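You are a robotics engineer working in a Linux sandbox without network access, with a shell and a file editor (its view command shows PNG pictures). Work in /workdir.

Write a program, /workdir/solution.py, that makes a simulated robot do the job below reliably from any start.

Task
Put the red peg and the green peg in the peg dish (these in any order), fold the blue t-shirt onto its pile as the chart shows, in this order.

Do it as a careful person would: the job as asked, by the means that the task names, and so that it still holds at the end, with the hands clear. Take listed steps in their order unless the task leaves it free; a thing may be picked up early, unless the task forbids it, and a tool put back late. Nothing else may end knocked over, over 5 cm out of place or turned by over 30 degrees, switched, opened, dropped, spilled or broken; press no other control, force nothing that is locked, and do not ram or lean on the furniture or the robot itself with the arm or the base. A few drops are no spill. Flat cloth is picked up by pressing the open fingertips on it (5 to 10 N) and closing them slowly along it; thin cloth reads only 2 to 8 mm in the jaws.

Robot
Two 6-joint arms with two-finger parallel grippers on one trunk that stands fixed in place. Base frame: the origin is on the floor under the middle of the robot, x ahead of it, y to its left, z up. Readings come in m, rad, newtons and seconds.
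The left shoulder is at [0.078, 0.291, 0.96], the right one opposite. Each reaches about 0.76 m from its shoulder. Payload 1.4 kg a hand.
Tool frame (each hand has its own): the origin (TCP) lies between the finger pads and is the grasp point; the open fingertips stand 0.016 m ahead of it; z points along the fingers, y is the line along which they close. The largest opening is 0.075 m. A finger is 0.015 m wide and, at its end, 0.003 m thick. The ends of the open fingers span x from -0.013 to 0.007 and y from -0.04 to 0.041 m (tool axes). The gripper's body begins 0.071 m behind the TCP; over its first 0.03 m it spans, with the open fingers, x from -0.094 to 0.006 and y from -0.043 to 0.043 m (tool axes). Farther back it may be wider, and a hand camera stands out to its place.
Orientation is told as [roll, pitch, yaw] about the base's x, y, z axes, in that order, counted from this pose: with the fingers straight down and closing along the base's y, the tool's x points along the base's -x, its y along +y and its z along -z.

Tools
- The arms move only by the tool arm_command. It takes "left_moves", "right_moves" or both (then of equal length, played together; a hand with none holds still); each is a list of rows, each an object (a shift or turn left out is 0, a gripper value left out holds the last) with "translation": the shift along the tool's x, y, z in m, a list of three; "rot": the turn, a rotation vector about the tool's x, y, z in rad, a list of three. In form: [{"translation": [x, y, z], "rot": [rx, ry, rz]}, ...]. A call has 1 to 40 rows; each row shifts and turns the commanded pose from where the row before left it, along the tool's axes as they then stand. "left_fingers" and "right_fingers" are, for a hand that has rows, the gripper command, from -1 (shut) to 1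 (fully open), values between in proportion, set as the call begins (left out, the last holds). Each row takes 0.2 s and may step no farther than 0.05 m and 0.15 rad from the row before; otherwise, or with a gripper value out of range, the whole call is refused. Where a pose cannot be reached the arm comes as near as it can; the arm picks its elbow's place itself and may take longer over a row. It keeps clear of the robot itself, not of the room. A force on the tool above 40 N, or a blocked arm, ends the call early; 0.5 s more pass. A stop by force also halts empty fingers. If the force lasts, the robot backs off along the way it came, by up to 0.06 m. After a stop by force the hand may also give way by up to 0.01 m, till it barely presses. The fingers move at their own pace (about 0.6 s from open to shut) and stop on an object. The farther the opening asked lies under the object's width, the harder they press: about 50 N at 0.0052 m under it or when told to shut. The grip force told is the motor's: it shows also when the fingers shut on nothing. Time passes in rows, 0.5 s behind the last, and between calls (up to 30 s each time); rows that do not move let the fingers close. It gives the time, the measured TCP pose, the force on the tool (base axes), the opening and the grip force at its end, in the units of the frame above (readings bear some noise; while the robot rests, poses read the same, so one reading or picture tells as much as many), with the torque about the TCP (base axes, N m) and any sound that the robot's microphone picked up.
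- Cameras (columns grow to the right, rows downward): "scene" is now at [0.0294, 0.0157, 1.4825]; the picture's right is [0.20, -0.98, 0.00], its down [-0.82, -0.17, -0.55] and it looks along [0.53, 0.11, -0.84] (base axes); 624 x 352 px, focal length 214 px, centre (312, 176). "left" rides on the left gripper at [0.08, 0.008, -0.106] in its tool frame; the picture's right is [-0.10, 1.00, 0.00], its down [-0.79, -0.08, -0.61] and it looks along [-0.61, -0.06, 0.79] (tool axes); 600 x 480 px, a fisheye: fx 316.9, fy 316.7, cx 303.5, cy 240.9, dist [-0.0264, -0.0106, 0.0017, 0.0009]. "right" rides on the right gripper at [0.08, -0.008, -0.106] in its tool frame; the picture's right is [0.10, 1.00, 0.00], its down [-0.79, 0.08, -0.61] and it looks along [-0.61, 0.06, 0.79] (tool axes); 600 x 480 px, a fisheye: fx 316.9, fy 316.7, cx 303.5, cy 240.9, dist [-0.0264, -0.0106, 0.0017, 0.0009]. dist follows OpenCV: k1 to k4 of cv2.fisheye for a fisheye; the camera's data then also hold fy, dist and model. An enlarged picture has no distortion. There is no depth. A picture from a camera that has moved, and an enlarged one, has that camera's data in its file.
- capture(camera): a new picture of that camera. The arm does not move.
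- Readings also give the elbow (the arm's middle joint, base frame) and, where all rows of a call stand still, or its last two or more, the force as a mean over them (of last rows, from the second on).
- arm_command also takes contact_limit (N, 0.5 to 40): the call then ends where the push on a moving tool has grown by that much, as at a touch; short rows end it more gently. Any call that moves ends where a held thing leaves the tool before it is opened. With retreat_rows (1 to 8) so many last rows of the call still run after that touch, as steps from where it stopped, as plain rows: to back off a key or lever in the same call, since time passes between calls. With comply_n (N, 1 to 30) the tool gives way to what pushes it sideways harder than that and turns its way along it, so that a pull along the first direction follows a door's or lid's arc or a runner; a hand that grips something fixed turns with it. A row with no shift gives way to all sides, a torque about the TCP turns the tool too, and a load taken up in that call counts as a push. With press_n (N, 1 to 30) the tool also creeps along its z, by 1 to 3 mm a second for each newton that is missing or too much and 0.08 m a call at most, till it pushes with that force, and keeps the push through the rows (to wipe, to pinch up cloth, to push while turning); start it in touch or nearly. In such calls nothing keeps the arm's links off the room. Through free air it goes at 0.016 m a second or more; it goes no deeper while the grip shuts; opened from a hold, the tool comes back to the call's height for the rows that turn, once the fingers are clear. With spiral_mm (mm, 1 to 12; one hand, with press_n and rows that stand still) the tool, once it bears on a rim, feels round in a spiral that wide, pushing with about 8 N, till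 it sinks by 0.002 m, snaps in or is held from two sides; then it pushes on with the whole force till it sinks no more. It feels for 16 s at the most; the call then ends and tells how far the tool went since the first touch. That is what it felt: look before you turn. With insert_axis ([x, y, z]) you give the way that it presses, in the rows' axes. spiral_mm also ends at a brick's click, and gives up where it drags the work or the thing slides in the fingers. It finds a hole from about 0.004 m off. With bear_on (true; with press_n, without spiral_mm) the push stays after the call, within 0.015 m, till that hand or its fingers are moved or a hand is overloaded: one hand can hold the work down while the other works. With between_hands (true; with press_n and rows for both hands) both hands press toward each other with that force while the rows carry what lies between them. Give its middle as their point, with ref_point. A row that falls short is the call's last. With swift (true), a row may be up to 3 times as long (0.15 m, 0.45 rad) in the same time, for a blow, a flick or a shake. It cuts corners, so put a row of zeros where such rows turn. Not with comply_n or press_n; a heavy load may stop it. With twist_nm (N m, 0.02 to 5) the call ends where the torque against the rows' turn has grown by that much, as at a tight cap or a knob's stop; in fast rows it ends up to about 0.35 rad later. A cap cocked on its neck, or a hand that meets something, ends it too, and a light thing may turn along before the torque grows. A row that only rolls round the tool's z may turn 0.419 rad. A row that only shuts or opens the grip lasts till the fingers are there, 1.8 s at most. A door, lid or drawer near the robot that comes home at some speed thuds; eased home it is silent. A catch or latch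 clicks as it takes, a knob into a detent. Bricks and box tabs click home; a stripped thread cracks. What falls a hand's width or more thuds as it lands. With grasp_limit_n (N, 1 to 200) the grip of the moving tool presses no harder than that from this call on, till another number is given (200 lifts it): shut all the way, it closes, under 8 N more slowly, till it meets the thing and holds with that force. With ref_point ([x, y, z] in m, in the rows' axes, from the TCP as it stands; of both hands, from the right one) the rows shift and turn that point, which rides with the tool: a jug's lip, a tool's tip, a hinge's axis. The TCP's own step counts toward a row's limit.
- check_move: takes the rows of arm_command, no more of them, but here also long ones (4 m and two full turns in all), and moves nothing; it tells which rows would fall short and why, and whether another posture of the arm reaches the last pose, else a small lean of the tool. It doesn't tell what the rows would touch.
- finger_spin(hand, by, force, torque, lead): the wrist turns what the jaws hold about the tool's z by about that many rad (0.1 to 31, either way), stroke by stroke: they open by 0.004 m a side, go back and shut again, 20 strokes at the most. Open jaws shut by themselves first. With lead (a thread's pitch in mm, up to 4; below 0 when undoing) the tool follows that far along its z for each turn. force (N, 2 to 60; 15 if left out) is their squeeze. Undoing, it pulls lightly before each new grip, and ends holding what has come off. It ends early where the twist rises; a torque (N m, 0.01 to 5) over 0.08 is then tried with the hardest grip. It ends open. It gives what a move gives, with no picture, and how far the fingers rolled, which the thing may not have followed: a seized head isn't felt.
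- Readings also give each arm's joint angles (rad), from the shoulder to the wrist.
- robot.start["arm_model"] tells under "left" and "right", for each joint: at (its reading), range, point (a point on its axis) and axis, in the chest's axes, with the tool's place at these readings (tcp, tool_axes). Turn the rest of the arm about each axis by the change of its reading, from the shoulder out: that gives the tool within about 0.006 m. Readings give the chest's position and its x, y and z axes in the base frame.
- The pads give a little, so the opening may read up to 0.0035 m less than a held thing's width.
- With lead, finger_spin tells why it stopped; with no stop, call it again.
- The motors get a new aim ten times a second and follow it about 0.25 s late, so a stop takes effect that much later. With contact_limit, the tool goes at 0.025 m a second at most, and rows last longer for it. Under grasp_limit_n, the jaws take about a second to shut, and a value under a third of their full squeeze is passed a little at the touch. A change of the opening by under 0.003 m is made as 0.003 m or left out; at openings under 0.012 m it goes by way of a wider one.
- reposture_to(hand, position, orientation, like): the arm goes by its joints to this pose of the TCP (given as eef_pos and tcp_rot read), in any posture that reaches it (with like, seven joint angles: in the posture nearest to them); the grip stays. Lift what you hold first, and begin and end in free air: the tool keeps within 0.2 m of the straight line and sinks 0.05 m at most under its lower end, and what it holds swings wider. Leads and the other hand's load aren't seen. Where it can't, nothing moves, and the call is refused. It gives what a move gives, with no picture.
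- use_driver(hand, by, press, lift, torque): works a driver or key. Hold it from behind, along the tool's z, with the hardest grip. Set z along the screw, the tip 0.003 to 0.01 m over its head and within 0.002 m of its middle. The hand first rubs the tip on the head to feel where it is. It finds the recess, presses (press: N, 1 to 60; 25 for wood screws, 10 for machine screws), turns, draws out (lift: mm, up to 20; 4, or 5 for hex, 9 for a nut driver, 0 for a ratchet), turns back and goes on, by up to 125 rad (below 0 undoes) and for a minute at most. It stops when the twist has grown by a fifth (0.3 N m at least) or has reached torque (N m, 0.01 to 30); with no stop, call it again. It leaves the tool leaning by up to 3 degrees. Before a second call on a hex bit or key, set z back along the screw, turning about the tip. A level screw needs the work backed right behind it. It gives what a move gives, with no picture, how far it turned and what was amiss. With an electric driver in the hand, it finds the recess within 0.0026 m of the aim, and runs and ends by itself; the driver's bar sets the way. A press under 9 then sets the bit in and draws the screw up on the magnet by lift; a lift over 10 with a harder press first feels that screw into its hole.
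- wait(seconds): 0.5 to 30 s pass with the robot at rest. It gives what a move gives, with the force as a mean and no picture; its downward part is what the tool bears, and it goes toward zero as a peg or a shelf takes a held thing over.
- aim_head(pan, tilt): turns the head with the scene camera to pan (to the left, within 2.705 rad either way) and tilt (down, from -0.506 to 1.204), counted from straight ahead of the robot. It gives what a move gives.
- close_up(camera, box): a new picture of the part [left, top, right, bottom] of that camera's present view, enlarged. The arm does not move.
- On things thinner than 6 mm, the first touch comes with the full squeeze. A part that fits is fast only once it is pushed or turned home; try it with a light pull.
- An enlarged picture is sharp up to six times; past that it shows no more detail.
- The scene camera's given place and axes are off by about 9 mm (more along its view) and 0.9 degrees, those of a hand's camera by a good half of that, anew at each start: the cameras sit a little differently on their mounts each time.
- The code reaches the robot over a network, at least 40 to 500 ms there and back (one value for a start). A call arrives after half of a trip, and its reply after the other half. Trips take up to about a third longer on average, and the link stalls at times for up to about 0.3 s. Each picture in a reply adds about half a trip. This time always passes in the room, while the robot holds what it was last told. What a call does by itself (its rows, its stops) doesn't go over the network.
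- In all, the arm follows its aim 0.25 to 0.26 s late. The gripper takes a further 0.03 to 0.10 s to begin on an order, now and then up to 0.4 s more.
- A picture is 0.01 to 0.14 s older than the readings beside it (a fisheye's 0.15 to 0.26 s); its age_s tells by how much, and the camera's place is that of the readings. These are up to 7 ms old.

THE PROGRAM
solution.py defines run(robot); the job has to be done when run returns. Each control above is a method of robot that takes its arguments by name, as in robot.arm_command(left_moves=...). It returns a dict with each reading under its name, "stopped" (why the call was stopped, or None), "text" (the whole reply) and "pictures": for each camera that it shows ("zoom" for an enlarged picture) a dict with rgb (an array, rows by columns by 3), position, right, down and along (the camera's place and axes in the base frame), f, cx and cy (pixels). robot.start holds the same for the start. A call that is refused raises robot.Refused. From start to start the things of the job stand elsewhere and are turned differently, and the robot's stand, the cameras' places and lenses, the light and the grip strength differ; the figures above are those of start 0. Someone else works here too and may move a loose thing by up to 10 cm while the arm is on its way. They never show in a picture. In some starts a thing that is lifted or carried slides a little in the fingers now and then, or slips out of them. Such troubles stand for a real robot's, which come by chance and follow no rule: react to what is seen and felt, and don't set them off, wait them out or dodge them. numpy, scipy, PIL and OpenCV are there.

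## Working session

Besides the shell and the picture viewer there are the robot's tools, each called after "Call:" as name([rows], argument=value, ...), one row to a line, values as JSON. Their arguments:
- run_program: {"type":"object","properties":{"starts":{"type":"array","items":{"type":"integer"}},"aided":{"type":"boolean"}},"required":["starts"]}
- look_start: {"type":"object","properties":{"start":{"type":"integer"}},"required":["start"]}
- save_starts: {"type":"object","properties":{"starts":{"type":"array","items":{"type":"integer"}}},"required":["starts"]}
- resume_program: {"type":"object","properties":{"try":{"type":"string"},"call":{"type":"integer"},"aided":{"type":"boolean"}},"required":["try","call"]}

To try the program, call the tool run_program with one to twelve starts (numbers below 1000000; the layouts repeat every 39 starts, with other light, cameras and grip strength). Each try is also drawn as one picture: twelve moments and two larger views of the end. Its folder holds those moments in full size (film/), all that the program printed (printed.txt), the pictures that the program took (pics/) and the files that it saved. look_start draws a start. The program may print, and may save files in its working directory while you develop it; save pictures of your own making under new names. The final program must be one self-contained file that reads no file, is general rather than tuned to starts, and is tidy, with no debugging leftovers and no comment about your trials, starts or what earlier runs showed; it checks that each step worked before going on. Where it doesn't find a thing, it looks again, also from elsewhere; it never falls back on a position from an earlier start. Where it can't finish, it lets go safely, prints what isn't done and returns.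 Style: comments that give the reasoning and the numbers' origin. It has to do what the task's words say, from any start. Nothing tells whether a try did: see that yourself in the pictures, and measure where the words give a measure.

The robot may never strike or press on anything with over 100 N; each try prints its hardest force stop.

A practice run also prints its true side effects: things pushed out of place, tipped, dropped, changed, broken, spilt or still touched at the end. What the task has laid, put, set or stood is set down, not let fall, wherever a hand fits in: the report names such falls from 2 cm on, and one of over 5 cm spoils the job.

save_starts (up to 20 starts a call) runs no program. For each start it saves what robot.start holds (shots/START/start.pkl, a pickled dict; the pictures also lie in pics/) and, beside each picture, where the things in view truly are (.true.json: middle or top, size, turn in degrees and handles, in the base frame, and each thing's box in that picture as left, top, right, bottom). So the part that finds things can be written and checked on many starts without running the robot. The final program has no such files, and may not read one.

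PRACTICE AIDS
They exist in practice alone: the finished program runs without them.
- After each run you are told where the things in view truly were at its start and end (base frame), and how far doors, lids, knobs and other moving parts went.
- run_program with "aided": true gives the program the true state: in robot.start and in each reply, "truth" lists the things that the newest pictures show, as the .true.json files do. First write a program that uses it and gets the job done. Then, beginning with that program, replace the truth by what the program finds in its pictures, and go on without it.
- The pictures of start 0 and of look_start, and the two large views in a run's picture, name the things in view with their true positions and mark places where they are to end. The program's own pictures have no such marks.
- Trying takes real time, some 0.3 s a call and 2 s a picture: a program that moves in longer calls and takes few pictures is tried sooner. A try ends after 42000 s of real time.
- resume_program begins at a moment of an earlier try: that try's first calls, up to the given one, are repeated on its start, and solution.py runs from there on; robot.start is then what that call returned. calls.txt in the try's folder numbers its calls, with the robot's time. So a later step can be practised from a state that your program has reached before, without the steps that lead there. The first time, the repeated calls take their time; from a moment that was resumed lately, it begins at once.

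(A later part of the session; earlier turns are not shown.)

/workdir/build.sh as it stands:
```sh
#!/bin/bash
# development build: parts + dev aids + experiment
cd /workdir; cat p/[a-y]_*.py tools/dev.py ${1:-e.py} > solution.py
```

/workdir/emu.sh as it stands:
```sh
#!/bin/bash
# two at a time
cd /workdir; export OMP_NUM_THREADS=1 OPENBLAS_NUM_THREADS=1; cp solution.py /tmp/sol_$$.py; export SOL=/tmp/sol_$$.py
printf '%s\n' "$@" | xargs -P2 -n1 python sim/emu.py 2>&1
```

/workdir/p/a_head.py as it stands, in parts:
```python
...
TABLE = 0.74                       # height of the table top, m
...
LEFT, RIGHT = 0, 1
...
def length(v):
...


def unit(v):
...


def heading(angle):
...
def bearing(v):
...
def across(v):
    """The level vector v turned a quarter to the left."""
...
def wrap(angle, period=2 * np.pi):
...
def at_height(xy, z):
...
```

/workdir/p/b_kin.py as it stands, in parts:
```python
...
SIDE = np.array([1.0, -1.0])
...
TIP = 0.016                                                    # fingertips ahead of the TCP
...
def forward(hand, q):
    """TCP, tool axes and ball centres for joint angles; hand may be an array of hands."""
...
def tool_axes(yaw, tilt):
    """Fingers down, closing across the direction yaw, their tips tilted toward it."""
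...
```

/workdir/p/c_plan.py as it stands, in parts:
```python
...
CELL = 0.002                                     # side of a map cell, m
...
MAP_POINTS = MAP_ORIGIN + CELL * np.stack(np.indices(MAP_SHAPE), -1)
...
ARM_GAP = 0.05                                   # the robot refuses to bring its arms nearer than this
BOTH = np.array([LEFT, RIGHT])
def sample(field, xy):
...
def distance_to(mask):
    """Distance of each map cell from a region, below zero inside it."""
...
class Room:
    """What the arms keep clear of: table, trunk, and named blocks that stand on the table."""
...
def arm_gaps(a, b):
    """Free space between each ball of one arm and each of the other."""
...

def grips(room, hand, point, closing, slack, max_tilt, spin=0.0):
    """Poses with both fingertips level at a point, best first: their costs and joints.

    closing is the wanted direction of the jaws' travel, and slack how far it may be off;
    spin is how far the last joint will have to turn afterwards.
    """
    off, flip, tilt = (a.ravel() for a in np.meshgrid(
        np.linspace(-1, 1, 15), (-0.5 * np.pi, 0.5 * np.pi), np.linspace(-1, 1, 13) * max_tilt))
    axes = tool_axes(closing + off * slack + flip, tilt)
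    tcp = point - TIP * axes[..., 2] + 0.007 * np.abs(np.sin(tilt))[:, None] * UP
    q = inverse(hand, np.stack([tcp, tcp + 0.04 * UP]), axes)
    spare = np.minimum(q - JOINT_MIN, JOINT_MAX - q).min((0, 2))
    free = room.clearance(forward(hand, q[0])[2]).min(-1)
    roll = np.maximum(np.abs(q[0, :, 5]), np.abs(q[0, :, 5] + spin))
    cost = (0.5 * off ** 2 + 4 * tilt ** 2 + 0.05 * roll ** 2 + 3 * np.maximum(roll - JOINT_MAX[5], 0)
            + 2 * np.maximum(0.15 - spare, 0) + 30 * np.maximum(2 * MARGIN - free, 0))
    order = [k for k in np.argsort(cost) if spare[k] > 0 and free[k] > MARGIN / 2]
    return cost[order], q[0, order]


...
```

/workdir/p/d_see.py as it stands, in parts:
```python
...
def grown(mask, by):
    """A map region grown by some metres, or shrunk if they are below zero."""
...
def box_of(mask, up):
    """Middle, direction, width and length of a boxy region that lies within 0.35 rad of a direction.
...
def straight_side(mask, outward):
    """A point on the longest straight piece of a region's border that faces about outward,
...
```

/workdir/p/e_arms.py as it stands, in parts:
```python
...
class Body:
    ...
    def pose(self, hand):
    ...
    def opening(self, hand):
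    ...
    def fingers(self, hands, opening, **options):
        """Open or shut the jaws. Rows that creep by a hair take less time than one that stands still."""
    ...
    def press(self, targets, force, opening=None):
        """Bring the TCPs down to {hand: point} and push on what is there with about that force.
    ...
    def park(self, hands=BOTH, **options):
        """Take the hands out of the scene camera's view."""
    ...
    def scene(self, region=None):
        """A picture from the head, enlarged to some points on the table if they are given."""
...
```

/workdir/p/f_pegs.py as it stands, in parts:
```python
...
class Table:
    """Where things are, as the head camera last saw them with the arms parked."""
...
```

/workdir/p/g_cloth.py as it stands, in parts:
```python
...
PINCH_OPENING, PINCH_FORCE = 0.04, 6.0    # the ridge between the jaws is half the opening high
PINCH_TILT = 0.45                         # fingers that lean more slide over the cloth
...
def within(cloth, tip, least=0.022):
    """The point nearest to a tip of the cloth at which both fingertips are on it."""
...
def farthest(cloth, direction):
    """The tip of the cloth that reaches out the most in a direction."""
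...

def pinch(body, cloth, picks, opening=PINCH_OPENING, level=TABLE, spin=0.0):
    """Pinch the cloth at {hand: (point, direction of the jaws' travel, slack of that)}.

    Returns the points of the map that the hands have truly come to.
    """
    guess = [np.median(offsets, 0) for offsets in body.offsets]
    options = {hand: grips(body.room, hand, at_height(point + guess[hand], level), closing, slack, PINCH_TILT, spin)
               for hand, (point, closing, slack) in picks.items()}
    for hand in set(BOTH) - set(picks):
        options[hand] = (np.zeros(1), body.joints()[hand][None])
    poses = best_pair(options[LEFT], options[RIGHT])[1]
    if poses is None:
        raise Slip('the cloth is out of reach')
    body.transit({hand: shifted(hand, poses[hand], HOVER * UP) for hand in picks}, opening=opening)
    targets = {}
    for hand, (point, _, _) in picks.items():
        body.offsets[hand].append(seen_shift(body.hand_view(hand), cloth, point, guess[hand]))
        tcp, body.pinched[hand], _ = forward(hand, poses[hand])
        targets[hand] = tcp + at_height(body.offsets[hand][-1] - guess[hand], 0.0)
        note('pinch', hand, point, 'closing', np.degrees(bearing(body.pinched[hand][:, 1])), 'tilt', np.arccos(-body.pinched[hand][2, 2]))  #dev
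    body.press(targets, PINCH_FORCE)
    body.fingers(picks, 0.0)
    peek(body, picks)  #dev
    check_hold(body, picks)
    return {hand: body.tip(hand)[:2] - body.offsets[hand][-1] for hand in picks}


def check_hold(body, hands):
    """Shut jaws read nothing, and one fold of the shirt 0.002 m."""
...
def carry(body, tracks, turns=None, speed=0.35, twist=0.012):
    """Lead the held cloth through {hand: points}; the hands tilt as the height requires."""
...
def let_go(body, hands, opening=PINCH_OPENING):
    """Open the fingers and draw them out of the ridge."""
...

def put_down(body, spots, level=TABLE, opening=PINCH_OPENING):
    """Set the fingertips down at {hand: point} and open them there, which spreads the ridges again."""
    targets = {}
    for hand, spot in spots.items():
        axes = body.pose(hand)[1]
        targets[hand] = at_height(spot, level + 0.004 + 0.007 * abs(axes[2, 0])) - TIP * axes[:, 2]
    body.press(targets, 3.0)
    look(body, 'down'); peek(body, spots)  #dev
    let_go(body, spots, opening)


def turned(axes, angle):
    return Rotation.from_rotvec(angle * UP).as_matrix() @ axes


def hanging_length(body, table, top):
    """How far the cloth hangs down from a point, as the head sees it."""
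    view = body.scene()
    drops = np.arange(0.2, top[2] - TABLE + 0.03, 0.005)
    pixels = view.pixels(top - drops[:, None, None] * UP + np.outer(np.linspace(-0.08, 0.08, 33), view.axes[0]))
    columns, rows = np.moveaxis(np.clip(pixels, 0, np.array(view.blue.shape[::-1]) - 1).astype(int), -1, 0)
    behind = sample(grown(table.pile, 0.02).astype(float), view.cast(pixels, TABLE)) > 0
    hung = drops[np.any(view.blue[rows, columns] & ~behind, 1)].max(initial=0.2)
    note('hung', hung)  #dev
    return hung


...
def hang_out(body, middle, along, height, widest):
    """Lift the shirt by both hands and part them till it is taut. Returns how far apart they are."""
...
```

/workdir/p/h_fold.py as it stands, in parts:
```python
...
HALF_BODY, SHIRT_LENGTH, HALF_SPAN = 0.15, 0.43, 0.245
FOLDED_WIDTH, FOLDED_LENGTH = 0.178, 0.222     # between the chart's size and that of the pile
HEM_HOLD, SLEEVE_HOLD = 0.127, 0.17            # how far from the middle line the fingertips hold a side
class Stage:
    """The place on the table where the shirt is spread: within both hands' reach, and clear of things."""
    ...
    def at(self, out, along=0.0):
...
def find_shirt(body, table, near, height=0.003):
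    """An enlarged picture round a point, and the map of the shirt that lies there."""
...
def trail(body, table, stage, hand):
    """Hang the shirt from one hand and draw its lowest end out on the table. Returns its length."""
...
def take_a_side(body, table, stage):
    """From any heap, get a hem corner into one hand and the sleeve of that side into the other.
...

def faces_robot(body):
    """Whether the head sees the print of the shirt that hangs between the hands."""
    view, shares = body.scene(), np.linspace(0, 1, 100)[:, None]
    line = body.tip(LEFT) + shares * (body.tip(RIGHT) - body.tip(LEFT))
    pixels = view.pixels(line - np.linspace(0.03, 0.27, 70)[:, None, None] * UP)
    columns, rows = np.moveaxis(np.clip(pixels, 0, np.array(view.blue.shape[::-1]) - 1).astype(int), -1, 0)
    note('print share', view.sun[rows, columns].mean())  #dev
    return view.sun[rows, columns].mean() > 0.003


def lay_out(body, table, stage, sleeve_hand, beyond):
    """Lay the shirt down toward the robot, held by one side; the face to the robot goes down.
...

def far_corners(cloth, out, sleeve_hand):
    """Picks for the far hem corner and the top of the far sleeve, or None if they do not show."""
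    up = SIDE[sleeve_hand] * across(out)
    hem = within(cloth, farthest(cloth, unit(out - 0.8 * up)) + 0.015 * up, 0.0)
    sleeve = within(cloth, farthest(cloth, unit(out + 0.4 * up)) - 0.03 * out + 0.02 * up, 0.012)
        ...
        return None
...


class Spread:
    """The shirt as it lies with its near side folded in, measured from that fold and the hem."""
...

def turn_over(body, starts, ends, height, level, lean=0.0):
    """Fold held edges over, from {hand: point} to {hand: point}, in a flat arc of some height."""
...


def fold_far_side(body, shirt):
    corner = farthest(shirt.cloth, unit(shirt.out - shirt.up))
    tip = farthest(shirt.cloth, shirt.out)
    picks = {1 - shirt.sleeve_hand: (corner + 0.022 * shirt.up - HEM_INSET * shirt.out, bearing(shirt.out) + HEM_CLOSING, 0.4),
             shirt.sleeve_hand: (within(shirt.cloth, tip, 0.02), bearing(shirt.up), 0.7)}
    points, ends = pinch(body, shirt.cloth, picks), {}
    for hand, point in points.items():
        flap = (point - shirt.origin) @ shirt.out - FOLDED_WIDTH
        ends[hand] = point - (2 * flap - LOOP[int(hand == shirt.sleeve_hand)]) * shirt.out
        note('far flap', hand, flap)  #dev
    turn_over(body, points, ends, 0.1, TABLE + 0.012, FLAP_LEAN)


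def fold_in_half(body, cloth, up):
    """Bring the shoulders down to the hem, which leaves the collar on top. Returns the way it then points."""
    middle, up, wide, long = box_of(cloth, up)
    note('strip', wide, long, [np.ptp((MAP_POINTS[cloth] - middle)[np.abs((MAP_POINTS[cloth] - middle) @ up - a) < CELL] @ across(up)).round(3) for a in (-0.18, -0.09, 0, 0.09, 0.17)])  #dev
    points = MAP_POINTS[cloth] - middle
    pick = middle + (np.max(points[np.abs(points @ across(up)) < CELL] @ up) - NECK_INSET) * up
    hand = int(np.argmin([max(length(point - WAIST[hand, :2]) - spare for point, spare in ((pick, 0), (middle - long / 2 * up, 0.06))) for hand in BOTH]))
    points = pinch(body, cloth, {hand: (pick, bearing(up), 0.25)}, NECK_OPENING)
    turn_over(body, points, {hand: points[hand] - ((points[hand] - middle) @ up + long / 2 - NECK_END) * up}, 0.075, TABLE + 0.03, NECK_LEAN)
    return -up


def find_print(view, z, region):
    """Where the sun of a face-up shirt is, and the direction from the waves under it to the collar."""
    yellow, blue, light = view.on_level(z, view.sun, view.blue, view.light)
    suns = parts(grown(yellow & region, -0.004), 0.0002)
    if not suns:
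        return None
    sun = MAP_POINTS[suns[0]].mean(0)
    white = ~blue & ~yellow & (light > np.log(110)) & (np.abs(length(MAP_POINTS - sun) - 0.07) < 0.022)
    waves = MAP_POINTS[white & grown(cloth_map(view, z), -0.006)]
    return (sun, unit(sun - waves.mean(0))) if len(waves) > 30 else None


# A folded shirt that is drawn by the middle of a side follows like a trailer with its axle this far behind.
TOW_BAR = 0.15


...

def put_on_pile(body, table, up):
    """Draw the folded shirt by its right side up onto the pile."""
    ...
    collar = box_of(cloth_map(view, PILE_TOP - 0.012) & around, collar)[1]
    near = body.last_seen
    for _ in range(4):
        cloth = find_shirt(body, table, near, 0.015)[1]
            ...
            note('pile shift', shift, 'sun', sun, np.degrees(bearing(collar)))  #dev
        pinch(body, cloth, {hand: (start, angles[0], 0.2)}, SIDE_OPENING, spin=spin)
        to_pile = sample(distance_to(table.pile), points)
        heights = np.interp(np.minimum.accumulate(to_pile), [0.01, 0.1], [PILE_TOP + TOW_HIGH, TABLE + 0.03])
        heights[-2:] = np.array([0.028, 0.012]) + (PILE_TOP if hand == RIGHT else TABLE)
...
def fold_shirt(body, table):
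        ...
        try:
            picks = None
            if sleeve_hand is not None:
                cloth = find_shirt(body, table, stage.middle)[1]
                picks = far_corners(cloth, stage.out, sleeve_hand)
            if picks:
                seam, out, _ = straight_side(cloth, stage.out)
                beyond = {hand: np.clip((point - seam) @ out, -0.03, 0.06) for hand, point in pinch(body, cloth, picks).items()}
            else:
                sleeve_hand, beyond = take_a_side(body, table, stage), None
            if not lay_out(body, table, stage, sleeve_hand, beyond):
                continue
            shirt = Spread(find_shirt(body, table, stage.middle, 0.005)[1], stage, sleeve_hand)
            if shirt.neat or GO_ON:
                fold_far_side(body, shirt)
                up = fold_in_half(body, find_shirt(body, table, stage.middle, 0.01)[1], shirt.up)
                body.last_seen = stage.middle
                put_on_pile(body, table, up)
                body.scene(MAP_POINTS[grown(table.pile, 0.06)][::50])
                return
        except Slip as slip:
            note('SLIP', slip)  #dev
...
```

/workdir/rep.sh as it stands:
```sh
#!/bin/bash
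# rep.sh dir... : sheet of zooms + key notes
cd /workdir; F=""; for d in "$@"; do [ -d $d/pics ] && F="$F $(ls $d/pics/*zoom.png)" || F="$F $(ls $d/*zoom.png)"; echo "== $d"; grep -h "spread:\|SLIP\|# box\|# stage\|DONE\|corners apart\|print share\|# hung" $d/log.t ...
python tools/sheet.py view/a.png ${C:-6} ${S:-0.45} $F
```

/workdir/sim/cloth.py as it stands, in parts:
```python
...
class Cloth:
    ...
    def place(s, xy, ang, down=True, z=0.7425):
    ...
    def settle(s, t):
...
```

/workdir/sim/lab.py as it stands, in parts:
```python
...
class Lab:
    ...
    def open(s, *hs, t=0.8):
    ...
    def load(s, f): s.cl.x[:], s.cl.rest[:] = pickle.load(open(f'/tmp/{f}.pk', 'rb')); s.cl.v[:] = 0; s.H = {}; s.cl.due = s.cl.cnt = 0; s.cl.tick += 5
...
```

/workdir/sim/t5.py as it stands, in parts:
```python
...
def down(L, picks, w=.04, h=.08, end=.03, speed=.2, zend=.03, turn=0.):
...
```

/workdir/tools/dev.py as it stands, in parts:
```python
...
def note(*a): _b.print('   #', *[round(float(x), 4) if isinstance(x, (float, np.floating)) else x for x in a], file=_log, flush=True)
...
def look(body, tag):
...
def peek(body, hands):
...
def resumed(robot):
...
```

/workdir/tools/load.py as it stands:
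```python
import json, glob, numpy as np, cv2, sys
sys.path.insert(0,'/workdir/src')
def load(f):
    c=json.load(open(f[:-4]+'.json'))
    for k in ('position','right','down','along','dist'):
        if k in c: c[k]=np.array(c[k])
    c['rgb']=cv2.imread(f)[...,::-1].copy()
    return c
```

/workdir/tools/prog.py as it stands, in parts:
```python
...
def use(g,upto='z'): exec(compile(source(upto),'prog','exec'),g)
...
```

View /workdir/view/a.png

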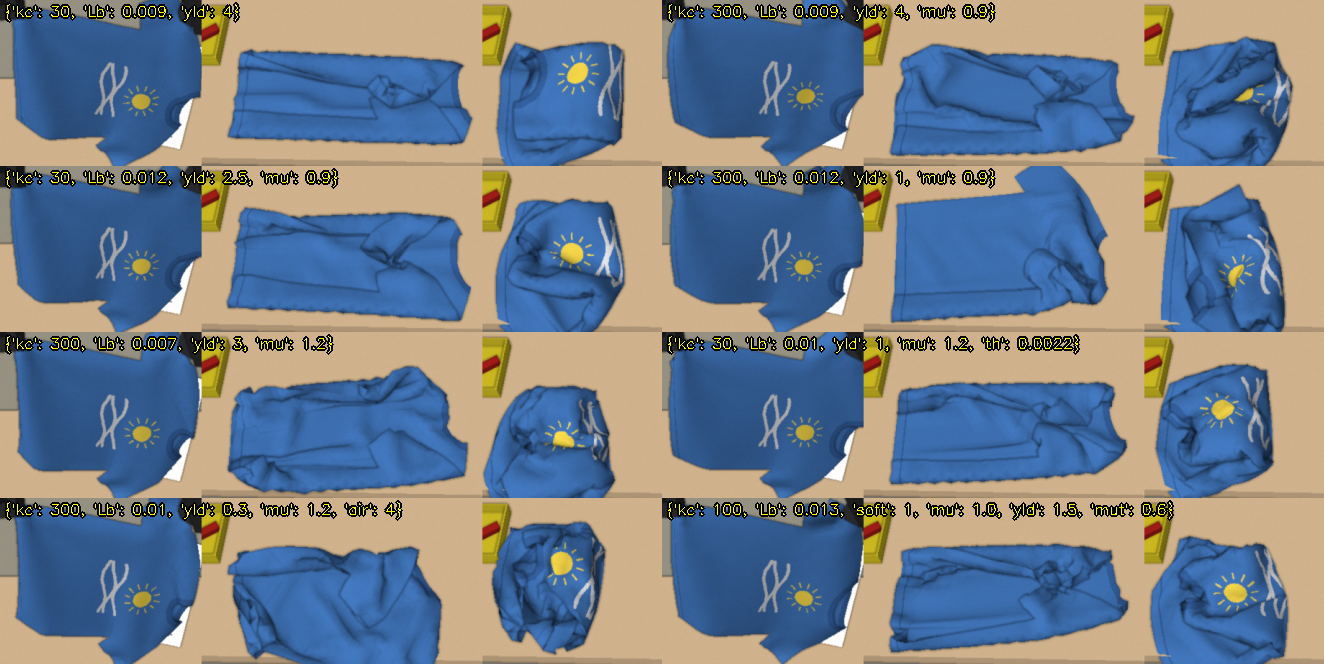

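```bash
cd /workdir && grep -rh -A6 "check_move" runs/*/log.txt runs/*/printed.txt 2>/dev/null | cut -c1-420 | head -30; grep -h "!!" runs/015*/log.txt | cut -c1-400 | sort | uniq -c | head; cat tools/coll.py | head -40; python - <<'E'
import pickle,numpy as np
L=pickle.load(open('/workdir/sim/layouts.pkl','rb'))
for n in range(39):
    l=L[n]; print(n,'front %.2f/%d'%(l['front'][1],np.degrees(l['front'][0])),'pile %.2f %.2f %d'%(*l['pile'][:2],np.degrees(l['pile'][2])+90),'dish %.2f %.2f'%tuple(l['dish'][:2]),'chart %.2f %.2f'%tuple(l['chart'][:2]),end=' | ' if n%2==0 else '\n')
E
```

```text
      1       !! left hand out of reach, approached as far as the arm can: row 1 (row 1: the arm would meet the other arm; short by 0.004 m and 0.0 rad)
      1       !! left hand out of reach, approached as far as the arm can: row 1 (row 1: the arm would meet the other arm; short by 0.005 m and 0.07 rad)
      1       !! left hand out of reach, approached as far as the arm can: row 1 (row 1: the arm would meet the other arm; short by 0.023 m and 0.017 rad)
      1       !! left hand out of reach, approached as far as the arm can: row 10 (row 10: the arm would meet the other arm; short by 0.023 m and 0.175 rad)
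      1       !! right hand out of reach, approached as far as the arm can: row 1 (row 1: the arm would meet the other arm; short by 0.02 m and 0.035 rad)
      1       !! right hand out of reach, approached as far as the arm can: row 1 (row 1: the arm would meet the other arm; short by 0.038 m and 0.017 rad)
      1       !! right hand out of reach, approached as far as the arm can: row 10 (row 10: the arm would meet the other arm; short by 0.061 m and 0.192 rad)
      1       !! right hand out of reach, approached as far as the arm can: row 3 (row 3: the arm would meet the other arm; short by 0.007 m and 0.017 rad)
      1       !! stopped in row 1 (left hand): the arm was blocked (arm near the other arm); the commanded pose is now the measured one
     31       !! stops so far: 1
import pickle,glob,sys,re,numpy as np
sys.path.insert(0,'src'); from kin import *
np.set_printoptions(precision=3,suppress=True,linewidth=200)
TOOL=np.array([[0,0,0,.014],[-.008,0,-.025,.025],[-.025,0,-.05,.035]]+[[x,y,-.085,.022] for x in(-.078,-.044,-.01) for y in(-.028,.028)]+[[-.044,0,-.125,.034],[-.044,0,-.166,.038],[.08,0,-.106,.016],[.05,0,-.115,.01],[.02,0,-.125,.01]])
def balls(h,p,R):
    q=ik(h,p,R); s=SIDE[h]; a=-s*q[0]; u=np.array([np.cos(a),np.sin(a),0]); d=lambda t:np.sin(t)*u+[0,0,np.cos(t)]
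    sh=np.array([.06,.3*s,.96])+L0*u; el=sh+L1*d(q[1]); wp=el+L2*d(q[1]+q[2]-BEND)
    return np.r_[np.c_[p+TOOL[:,:3]@R.T,TOOL[:,3]],[[*(el+(wp-el)*k),.04] for k in np.linspace(0,1,6)]]
def gap(A,B): D=np.linalg.norm(A[:,None,:3]-B[None,:,:3],axis=2)-A[:,3:]-B[:,3]; return D.min(),np.unravel_index(D.argmin(),D.shape)
def body(A,zl=0.87):
    lo,hi=np.array([-.3,-.41,zl]),np.array([.157,.41,.893]); D=np.linalg.norm(A[:,:3]-np.clip(A[:,:3],lo,hi),axis=1)-A[:,3]; return D.min(),D.argmin()
ok1=[];ok2=[];b1=[];b2=[]
for f in glob.glob('runs/009*/Q.pkl'):
    for goal,cmd,t in pickle.load(open(f,'rb')):
        if 'short' not in t:
            B={h:balls(h,*g[-1]) for h,g in goal.items()}
            for h in B: ok1.append((*body(B[h]),B[h][body(B[h])[1]]))
            if len(B)==2: ok2.append(gap(*B.values())[0])
            continue
        L=t.split('\n'); m=[re.match(r"(\w+) hand would fall short: row 2 \(row 2: the arm would meet the (\w+).*?short by ([\d.]+) m and ([\d.]+)",l) for l in L]
        if not all(m) or any(float(k[4])>0.05 for k in m): continue
        P={h:g[-1] for h,g in goal.items()}
        for k in m:
            g=goal[k[1]]; d=g[0][0]-g[1][0]; P[k[1]]=(g[1][0]+d/np.linalg.norm(d)*float(k[3]),g[1][1])
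        if any(ik(h,*P[h]) is None for h in P): continue
        B={h:balls(h,*P[h]) for h in P}
        if m[0][2]=='robot': A=B[m[0][1]]; b1.append((*body(A),A[body(A)[1]],P[m[0][1]][0]))
        elif len(B)==2: b2.append(gap(*B.values()))
print('ok body',[(round(a[0],3),int(a[1])) for a in sorted(ok1,key=lambda a:a[0])[:12]],len(ok1))
print('ok arms',np.sort(ok2)[:15],len(ok2))
for a in sorted(b1,key=lambda a:a[0])[::2]: print('body',round(a[0],3),a[1],a[2],a[3])
print([(round(float(a[0]),3),*map(int,a[1])) for a in sorted(b2)])
0 front 0.38/0 pile 0.60 -0.37 2 dish 0.53 0.28 chart 0.85 -0.16 | 1 front 0.34/0 pile 0.52 -0.21 -4 dish 0.45 0.46 chart 0.85 0.13
2 front 0.24/0 pile 0.46 -0.34 4 dish 0.48 0.43 chart 0.77 -0.07 | 3 front 0.19/0 pile 0.37 -0.47 -3 dish 0.28 0.13 chart 0.62 -0.15
4 front 0.28/0 pile 0.54 -0.37 -11 dish 0.45 0.41 chart 0.79 0.05 | 5 front 0.22/0 pile 0.47 -0.34 19 dish 0.48 0.43 chart 0.75 -0.02
6 front 0.30/0 pile 0.64 -0.37 12 dish 0.37 0.46 chart 0.81 0.05 | 7 front 0.33/0 pile 0.56 -0.38 -6 dish 0.46 0.35 chart 0.87 -0.08
8 front 0.18/0 pile 0.42 -0.22 13 dish 0.25 0.53 chart 0.68 0.12 | 9 front 0.21/0 pile 0.46 -0.29 -27 dish 0.38 0.35 chart 0.67 0.24
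10 front 0.26/0 pile 0.56 -0.24 24 dish 0.34 0.43 chart 0.76 0.18 | 11 front 0.21/1 pile 0.41 -0.15 17 dish 0.36 0.47 chart 0.76 0.20
12 front 0.10/0 pile 0.41 -0.12 7 dish 0.30 0.39 chart 0.64 0.20 | 13 front 0.23/0 pile 0.43 -0.19 1 dish 0.37 0.49 chart 0.73 -0.03
14 front 0.20/0 pile 0.36 -0.25 -12 dish 0.35 0.56 chart 0.70 0.15 | 15 front 0.25/0 pile 0.46 -0.39 2 dish 0.48 0.33 chart 0.74 -0.08
16 front 0.22/0 pile 0.45 -0.55 0 dish 0.40 0.11 chart 0.70 -0.30 | 17 front 0.23/0 pile 0.56 -0.49 -14 dish 0.48 0.23 chart 0.77 -0.04
18 front 0.10/0 pile 0.42 -0.14 17 dish 0.38 0.53 chart 0.66 0.04 | 19 front 0.24/0 pile 0.47 -0.41 -29 dish 0.48 0.33 chart 0.76 -0.01
20 front 0.24/0 pile 0.52 -0.41 0 dish 0.36 0.33 chart 0.74 0.00 | 21 front 0.10/0 pile 0.46 -0.10 -2 dish 0.34 0.39 chart 0.75 0.11
22 front 0.15/-44 pile 0.11 -0.41 -51 dish 0.61 0.20 chart 0.55 -0.42 | 23 front 0.24/-44 pile 0.24 -0.45 -29 dish 0.68 0.11 chart 0.62 -0.41
24 front 0.29/0 pile 0.56 -0.23 -18 dish 0.53 0.53 chart 0.85 0.23 | 25 front 0.20/0 pile 0.48 -0.33 7 dish 0.43 0.43 chart 0.69 0.09
26 front 0.27/0 pile 0.46 -0.25 13 dish 0.42 0.39 chart 0.77 0.20 | 27 front 0.24/0 pile 0.51 -0.27 -21 dish 0.48 0.38 chart 0.73 -0.05
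28 front 0.29/0 pile 0.65 -0.37 8 dish 0.53 0.38 chart 0.81 0.05 | 29 front 0.34/-44 pile 0.17 -0.65 -50 dish 0.64 0.02 chart 0.62 -0.64
30 front 0.28/0 pile 0.53 -0.40 0 dish 0.41 0.26 chart 0.75 -0.14 | 31 front 0.29/0 pile 0.51 -0.25 -22 dish 0.41 0.55 chart 0.76 0.06
32 front 0.10/0 pile 0.43 -0.35 2 dish 0.38 0.38 chart 0.63 -0.01 | 33 front 0.22/-45 pile 0.15 -0.51 -53 dish 0.49 -0.06 chart 0.49 -0.46
34 front 0.28/0 pile 0.57 -0.10 -14 dish 0.52 0.50 chart 0.80 0.19 | 35 front 0.28/0 pile 0.56 -0.34 30 dish 0.53 0.43 chart 0.81 0.12
36 front 0.22/0 pile 0.39 -0.52 -25 dish 0.48 0.23 chart 0.75 -0.29 | 37 front 0.19/0 pile 0.41 -0.38 -12 dish 0.43 0.38 chart 0.66 0.01
38 front 0.19/0 pile 0.45 -0.42 2 dish 0.43 0.28 chart 0.69 -0.21 | 
```

```bash
cd /workdir && cat > /tmp/t.py <<'E'
import sys; sys.path[:0]=['/workdir/tools']
import prog; G={}; prog.use(G,'c'); globals().update(G)
room=Room()
def best(E,up,half,closing,slack,tilt=0.45):
    u=heading(np.radians(up)); pts=[E-half*across(u),E+half*across(u)]  # left hand is on the left when up points at the robot
    g=[grips(room,h,at_height(pts[h],TABLE),np.radians(up+closing),slack,tilt) for h in BOTH]
    if not all(len(a[0]) for a in g): return '  -- '
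    gap=arm_gaps(forward(0,g[0][1])[2][:,None],forward(1,g[1][1])[2]).min((-1,-2))+ARM_GAP
    return '%5.0f'%(1000*gap.max())
for closing,slack in ((0,0.3),(0,0.7),(90,0.4)):
    print('closing',closing,slack,' up = -60,-90,-110,-135,-180, then other assignment 90, 60')
    for E in ((.38,-.17),(.38,-.1),(.38,0),(.45,-.15),(.33,-.15)):
        print(E,*[best(np.array(E),up,.075,closing,slack) for up in (-60,-90,-110,-135,-180,90,60)])
E
python /tmp/t.py; grep -rh "fall short" runs/009*/ --include=*.txt | head -3 | cut -c1-600; python - <<'E'
import pickle,glob
Q=pickle.load(open(glob.glob('/workdir/runs/009*/Q.pkl')[0],'rb')); print(len(Q)); print([q[2] for q in Q if 'other arm' in q[2]][:2])
E
```

```text
closing 0 0.3  up = -60,-90,-110,-135,-180, then other assignment 90, 60
(0.38, -0.17)   --     44    71    71    78   --    -- 
(0.38, -0.1)    24    41    71    71    78    16    21
(0.38, 0)    33    18    52    71    78    18    33
(0.45, -0.15)   --     34    25    71    78   --    -- 
(0.33, -0.15)    12    28    28    71    71   -25    -7
closing 0 0.7  up = -60,-90,-110,-135,-180, then other assignment 90, 60
(0.38, -0.17)    61    66    75    75    85   --    -- 
(0.38, -0.1)    57    75    75    75    85    47    36
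(0.38, 0)    51    54    75    75    85    54    51
(0.45, -0.15)    60    61    76    75    83   --    -- 
(0.33, -0.15)    31    54    61    75    85    29    17
closing 90 0.4  up = -60,-90,-110,-135,-180, then other assignment 90, 60
(0.38, -0.17)    68    82    92   107    92   --    -- 
(0.38, -0.1)    77    83    97    92    93    99    55
(0.38, 0)    72    87   103    89    96    87    72
(0.45, -0.15)    53    82    98   106    79   --    -- 
(0.33, -0.15)    82    85    90   106    96   103    59
CHECK {'text': "left hand would fall short: row 2 (row 2: the arm would meet the robot's body; short by 0.031 m and 0.017 rad; no clear posture reaches the last pose from here)"}
CHECK {'text': "right hand would fall short: row 2 (row 2: the arm would meet the robot's body; short by 0.014 m and 0.035 rad; no clear posture reaches the last pose from here)"}
CHECK {'text': "left hand would fall short: row 2 (row 2: the arm would meet the robot's body; short by 0.015 m and 0.017 rad; no clear posture reaches the last pose from here; it does with the tool turned by [-0.384, 0.367, 0.0] rad about the base axes)"}
220
['left hand would fall short: row 2 (row 2: the arm would meet the other arm; short by 0.025 m and 0.0 rad; another posture of the arm reaches the last pose)\nright hand would fall short: row 2 (row 2: the arm would meet the other arm; short by 0.02 m and 0.0 rad; another posture of the arm reaches the last pose)', 'left hand would fall short: row 2 (row 2: the arm would meet the other arm; short by 0.029 m and 0.0 rad; another posture of the arm reaches the last pose)\nright hand would fall short: row 2 (row 2: the arm would meet the other arm; short by 0.031 m and 0.0 rad; another posture of the arm reaches the last pose)']
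```

```bash
cd /workdir && cp p/h_fold.py /tmp/h_fold_017.py && python - <<'E'
f='p/c_plan.py'; s=open(f).read()
s=s.replace('''def grips(room, hand, point, closing, slack, max_tilt, spin=0.0):''','''def grips(room, hand, point, closing, slack, max_tilt, spin=0.0, lean=0.0):''')
s=s.replace('''    spin is how far the last joint will have to turn afterwards.
''','''    spin is how far the last joint will have to turn afterwards, and lean lowers the
    finger that is on the side toward which closing points.
''')
s=s.replace('''    axes = tool_axes(closing + off * slack + flip, tilt)
''','''    axes = tool_axes(closing + off * slack + flip, tilt)
    axes = Rotation.from_rotvec(lean * at_height(across(heading(closing)), 0.0)).as_matrix() @ axes
''')
open(f,'w').write(s)

f='p/g_cloth.py'; s=open(f).read()
s=s.replace("def pinch(body, cloth, picks, opening=PINCH_OPENING, level=TABLE, spin=0.0):","def pinch(body, cloth, picks, opening=PINCH_OPENING, level=TABLE, spin=(0.0, 0.0), lean=0.0, force=PINCH_FORCE):")
s=s.replace("closing, slack, PINCH_TILT, spin)","closing, slack, PINCH_TILT, spin[hand], lean)")
s=s.replace("body.press(targets, PINCH_FORCE)","body.press(targets, force)")
a=s.index("def put_down"); b=s.index("def turned"); s=s[:a]+s[b:]
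s=s.replace('''def hanging_length(''','''def leaned(axes, way, angle):
    """Tool axes turned so that the wrist moves ahead along a level way, and the fingers trail."""
    return Rotation.from_rotvec(angle * at_height(across(unit(way[:2])), 0.0)).as_matrix() @ axes


def hanging_length(''')
open(f,'w').write(s)

f='p/h_fold.py'; s=open(f).read()
s=s.replace("FOLDED_WIDTH, FOLDED_LENGTH = 0.178, 0.222","FOLDED_WIDTH, FOLDED_LENGTH = 0.186, 0.222")
a=s.index("def faces_robot"); b=s.index("def far_corners")
s=s[:a]+'''def lay_out(body, stage, holds, widest, shift):
    """Lift the shirt by one side and lay it down toward the robot; the face to the robot goes down.

    holds tells how far from the shirt's middle line each hand has it. What hangs over beyond
    the hands comes to lie on top.
    """
    spread = hang_out(body, stage.at(0.26), stage.along, TABLE + 0.3 + max(holds), widest)
    look(body, 'hung')  #dev
    tracks, turns = {}, {}
    for hand in BOTH:
        # The way falls by less than 45 degrees, so that the cloth is drawn out flat.
        way = [(0.26, 0.275 + holds[hand]), (0.23, 0.225 + holds[hand]), (-0.095, max(holds[hand] - 0.08, 0.018)), (-0.105, 0.01)]
        tracks[hand] = [at_height(stage.at(out, SIDE[hand] * spread / 2 + shift), TABLE + TIP + height) for out, height in way]
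        turns[hand] = leaned(body.pinched[hand], -stage.out, LAY_LEAN)
    carry(body, tracks, turns, speed=0.3)
    look(body, 'down')  #dev
    let_go(body, BOTH, 0.025)
    body.park()


def fold_line(cloth, out, sleeve_hand):
    """Picks at both ends of the line on which the far side is to be folded, or None if it is not smooth."""
    seam, out, straight = straight_side(cloth, out)
    up = SIDE[sleeve_hand] * across(out)
    line = seam - (HALF_BODY - FOLDED_WIDTH / 2) * out + np.arange(-0.4, 0.4, CELL)[:, None] * up
    line = line[sample(cloth.astype(float), line) > 0.5]
    note('fold line', len(line) * CELL, 'seam', straight)  #dev
    if straight < 0.12 or abs(len(line) * CELL - 0.41) > 0.035:
        return None
    return {1 - sleeve_hand: (line[0] + 0.018 * up, bearing(out), 0.4), sleeve_hand: (line[-1] - 0.022 * up, bearing(out), 0.4)}


'''+s[b:]
a=s.index("def turn_over"); b=s.index("def find_print")
s=s[:a]+'''def fold_far_side(body, shirt):
    corner = farthest(shirt.cloth, unit(shirt.out - shirt.up))
    tip = farthest(shirt.cloth, shirt.out)
    picks = {1 - shirt.sleeve_hand: (corner + 0.022 * shirt.up - HEM_INSET * shirt.out, bearing(shirt.out), 0.4),
             shirt.sleeve_hand: (within(shirt.cloth, tip, 0.02), bearing(shirt.up), 1.0)}
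    tracks, turns = {}, {}
    for hand, point in pinch(body, shirt.cloth, picks).items():
        way = 2 * ((point - shirt.origin) @ shirt.out - FOLDED_WIDTH) - LOOP[int(hand == shirt.sleeve_hand)]
        note('far way', hand, way)  #dev
        start, rise = body.tip(hand)[:2], np.clip(0.35 * way, 0.04, 0.1)
        turns[hand] = leaned(body.pinched[hand], -shirt.out, FLAP_LEAN)
        tracks[hand] = [at_height(start - share * way * shirt.out, TABLE + 0.005 + low * 0.012 + high * rise) - TIP * turns[hand][:, 2]
                        for share, low, high in ((0.04, 0, 0.5), (0.16, 0, 0.9), (0.4, 0, 1), (0.7, 0.3, 0.95), (0.92, 0.7, 0.5), (1, 1, 0))]
    carry(body, tracks, turns, speed=0.2, twist=0.03)
    look(body, 'down')  #dev
    let_go(body, BOTH)
    body.park()


def fold_in_half(body, cloth, up, hem, collar):
    """Hang the strip up by its shoulders, lay it down from the hem on, and half way turn back.

    That leaves the collar on top, over the hem at the given point and pointing the given way.
    """
    middle, up, wide, long = box_of(cloth, up)
    note('strip', wide, long, np.array([np.ptp((MAP_POINTS[cloth] - middle)[np.abs((MAP_POINTS[cloth] - middle) @ up - a) < CELL] @ across(up)) for a in (-0.18, -0.09, 0, 0.09, 0.17)]))  #dev
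    turn, points, picks = wrap(bearing(-collar) - bearing(up)), MAP_POINTS[cloth] - middle, {}
    for hand in BOTH:
        aside = -SIDE[hand] * (wide / 2 - SHOULDER_IN)
        top = np.max(points[np.abs(points @ across(up) - aside) < CELL] @ up)
        picks[hand] = (middle + aside * across(up) + (top - SHOULDER_DOWN) * up, bearing(up) - SIDE[hand] * 0.3, 0.6)
    points = pinch(body, cloth, picks, SHOULDER_OPENING, spin=SIDE * turn)
    hung = np.mean([(point - middle) @ up for point in points.values()]) + long / 2 - 0.015
    starts = np.array([body.tip(hand)[:2] for hand in BOTH])
    spread, first = length(starts[LEFT] - starts[RIGHT]) + 0.005, starts.mean(0)
    note('shoulders', spread, 'hung', hung)  #dev

    def lead(way, speed):
        """Rows of middle, height of the fingertips, share of the turn, and trailing lean."""
        knots = np.linspace(0, len(way), 4 * len(way) + 1)[1:]
        x, y, height, share, lean = (np.interp(knots, np.arange(len(way) + 1), a) for a in np.transpose([lead.last, *way]))
        lead.last, tracks, turns = way[-1], {}, {}
        for hand in BOTH:
            turns[hand] = np.array([leaned(turned(body.pinched[hand], k * turn), collar, a) for k, a in zip(share, lean)])
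            spot = np.stack([x, y], -1) - SIDE[hand] * spread / 2 * across(heading(bearing(up) + share * turn))
            tracks[hand] = at_height(spot + np.outer(share, np.median(body.offsets[hand], 0)), TABLE + height) - TIP * turns[hand][..., 2]
        body.lead(tracks, 0.02, turns, speed=speed)
        check_hold(body, BOTH)

    lead.last = (*first, 0.005, 0, 0)
    lead([(*first - 0.02 * up, 0.09, 0, 0), (*first - 0.14 * up, 0.26, 0.1, 0), (*first - 0.25 * up, hung + 0.02, 0.4, 0),
          (*hem + 0.04 * collar, hung + 0.03, 1, 0)], 0.24)
    look(body, 'strip hung'); peek(body, BOTH)  #dev
    half = hung / 2 + 0.01
    lead([(*hem + 0.02 * collar, hung - 0.01, 1, 0), (*hem - (half + 0.03) * collar, hung - half + 0.01, 1, 0)], 0.2)
    look(body, 'half down'); peek(body, BOTH)  #dev
    lead([(*hem - 0.12 * collar, 0.13, 1, 0.3 * HALF_LEAN), (*hem - 0.045 * collar, 0.07, 1, 0.8 * HALF_LEAN), (*hem - NECK_END * collar, 0.03, 1, HALF_LEAN)], 0.2)
    look(body, 'down'); peek(body, BOTH)  #dev
    body.fingers(BOTH, 0.025)
    body.lead({hand: [body.pose(hand)[0] + at_height(0.03 * collar, 0.02), body.pose(hand)[0] + at_height(0.04 * collar, 0.06)] for hand in BOTH}, 0.02)
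    peek(body, BOTH)  #dev
    body.park()


'''+s[b:]
s=s.replace("def put_on_pile(body, table, up):","def put_on_pile(body, table, near, up):").replace("    near = body.last_seen\n","")
s=s.replace("SIDE_OPENING, spin=spin)","SIDE_OPENING, spin=(spin, spin), lean=SIDE_LEAN, force=SIDE_FORCE)")
s=s.replace("        to_pile = sample(distance_to(table.pile), points)\n        heights","        note('side reads', body.opening(hand))  #dev\n        to_pile = sample(distance_to(table.pile), points)\n        heights")
a=s.index("            picks = None\n"); b=s.index("        except Slip as slip")
s=s[:a]+'''            picks = None
            if sleeve_hand is not None:
                cloth = find_shirt(body, table, stage.middle)[1]
                picks = fold_line(cloth, stage.out, sleeve_hand)
            if picks:
                points = pinch(body, cloth, picks)
                lay_out(body, stage, [FOLDED_WIDTH / 2] * 2, length(points[LEFT] - points[RIGHT]) + 0.01, 0.0)
            else:
                sleeve_hand = take_a_side(body, table, stage)
                continue
            shirt = Spread(find_shirt(body, table, stage.middle, 0.005)[1], stage, sleeve_hand)
            if shirt.neat or GO_ON:
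                fold_far_side(body, shirt)
                hem, collar = np.array(HEM_AT), heading(COLLAR)
                fold_in_half(body, find_shirt(body, table, stage.middle, 0.01)[1], shirt.up, hem, collar)
                put_on_pile(body, table, hem - 0.1 * collar, collar)
                body.scene(MAP_POINTS[grown(table.pile, 0.06)][::50])
                return
'''+s[b:]
open(f,'w').write(s)
E
cat > e.py <<'E'
ROUNDS, GO_ON, PEEK, CAP = 1, True, True, 120
HEM_INSET, LOOP, FLAP_LEAN, LAY_LEAN = 0.017, (0.04, 0.015), 0.3, 0.4
SHOULDER_IN, SHOULDER_DOWN, SHOULDER_OPENING, NECK_END, HALF_LEAN = 0.018, 0.018, 0.045, 0.015, 0.6
SIDE_INSET, SIDE_SHORT, SIDE_OPENING, TOW_HIGH, SIDE_LEAN, SIDE_FORCE = 0.017, 0.01, 0.046, 0.04, 0.18, 8.0
HEM_AT, COLLAR = (0.52, -0.02), 0.0
KNOWN = RIGHT
def main(robot):
    if "EMU" in globals():
        for k, p in enumerate(EMU.pegs): p[0][:2] = np.array(EMU.L['dish'][:2]) + [0, 0.04 * k - 0.02]
    body = resumed(robot); table = Table(body)
    if "EMU" in globals():
        st = Stage(table); EMU.cl.place(st.at(0.01), bearing(SIDE[KNOWN] * st.along), False); EMU.cl.settle(0.2)
    fold_shirt(body, table); note('ALL DONE')
E
./build.sh; EMU="dict(kc=30,Lb=.009,yld=4)" ./emu.sh 19; grep "#" /tmp/emu/19/log.txt | grep -v "lag mm\|mount\|TRUE\|fault -\?0.00[0-4]\|fault -0.0$" | cut -c1-200; rm -f view/a.png; C=5 S=0.45 ./rep.sh /tmp/emu/19 >/dev/null
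```

```text
19 t=52 awake 19 calls 52 real 14 [(39.6, 'arms meet'), (43.5, 'pinch missed'), (48.6, 'arms meet')] pegs [20, 20] Traceback (most recent call last):
  File "solution.py", line 1312, in run
    try: main(Spy(robot))
         ~~~~^^^^^^^^^^^^
  File "solution.py", line 1342, in main
    fold_shirt(body, table); note('ALL DONE')
    ~~~~~~~~~~^^^^^^^^^^^^^
  File "solution.py", line 1283, in fold_shirt
    raise Trouble('the shirt is not folded')
Trouble: the shirt is not folded


   # stage [0.38 0.  ] -0.0 cost 0.0243
   # stage [0.38 0.  ] -0.0 cost 0.0243
   # fold line 0.408 seam 0.242
   # shift [0.002 0.002] misfit 0.0204
   # pinch 0 [0.475 0.192] closing 0.4111 tilt 0.0
   # shift [0.012 0.   ] misfit 0.0145
   # pinch 1 [ 0.478 -0.174] closing -179.5889 tilt 0.0
   # lead fault 0.0055
   # spread: area 0.094 length 0.4279 span 0.3006 widths [0.207 0.211] straight 0.338 neat False hem skew 1.069
   # shift [0.005 0.001] misfit 0.0217
   # pinch 0 [0.456 0.167] closing -1.8987 tilt 0.0
   # shift [0.014 0.   ] misfit 0.0131
   # pinch 1 [ 0.54  -0.124] closing 88.1013 tilt 0.225
   # far way 0 -0.0317
   # far way 1 0.1593
   # strip 0.2061 0.4077 [0.212 0.211 0.207 0.192 0.177]
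   # shift [-0.002 -0.009] misfit 0.0556
   # pinch 0 [ 0.257 -0.161] closing 24.5029 tilt 0.225
   # shift [0.008 0.   ] misfit 0.0224
   # pinch 1 [ 0.427 -0.181] closing 73.6136 tilt 0.3
   # SLIP the cloth is not in the fingers
   # Traceback (most recent call last):
```

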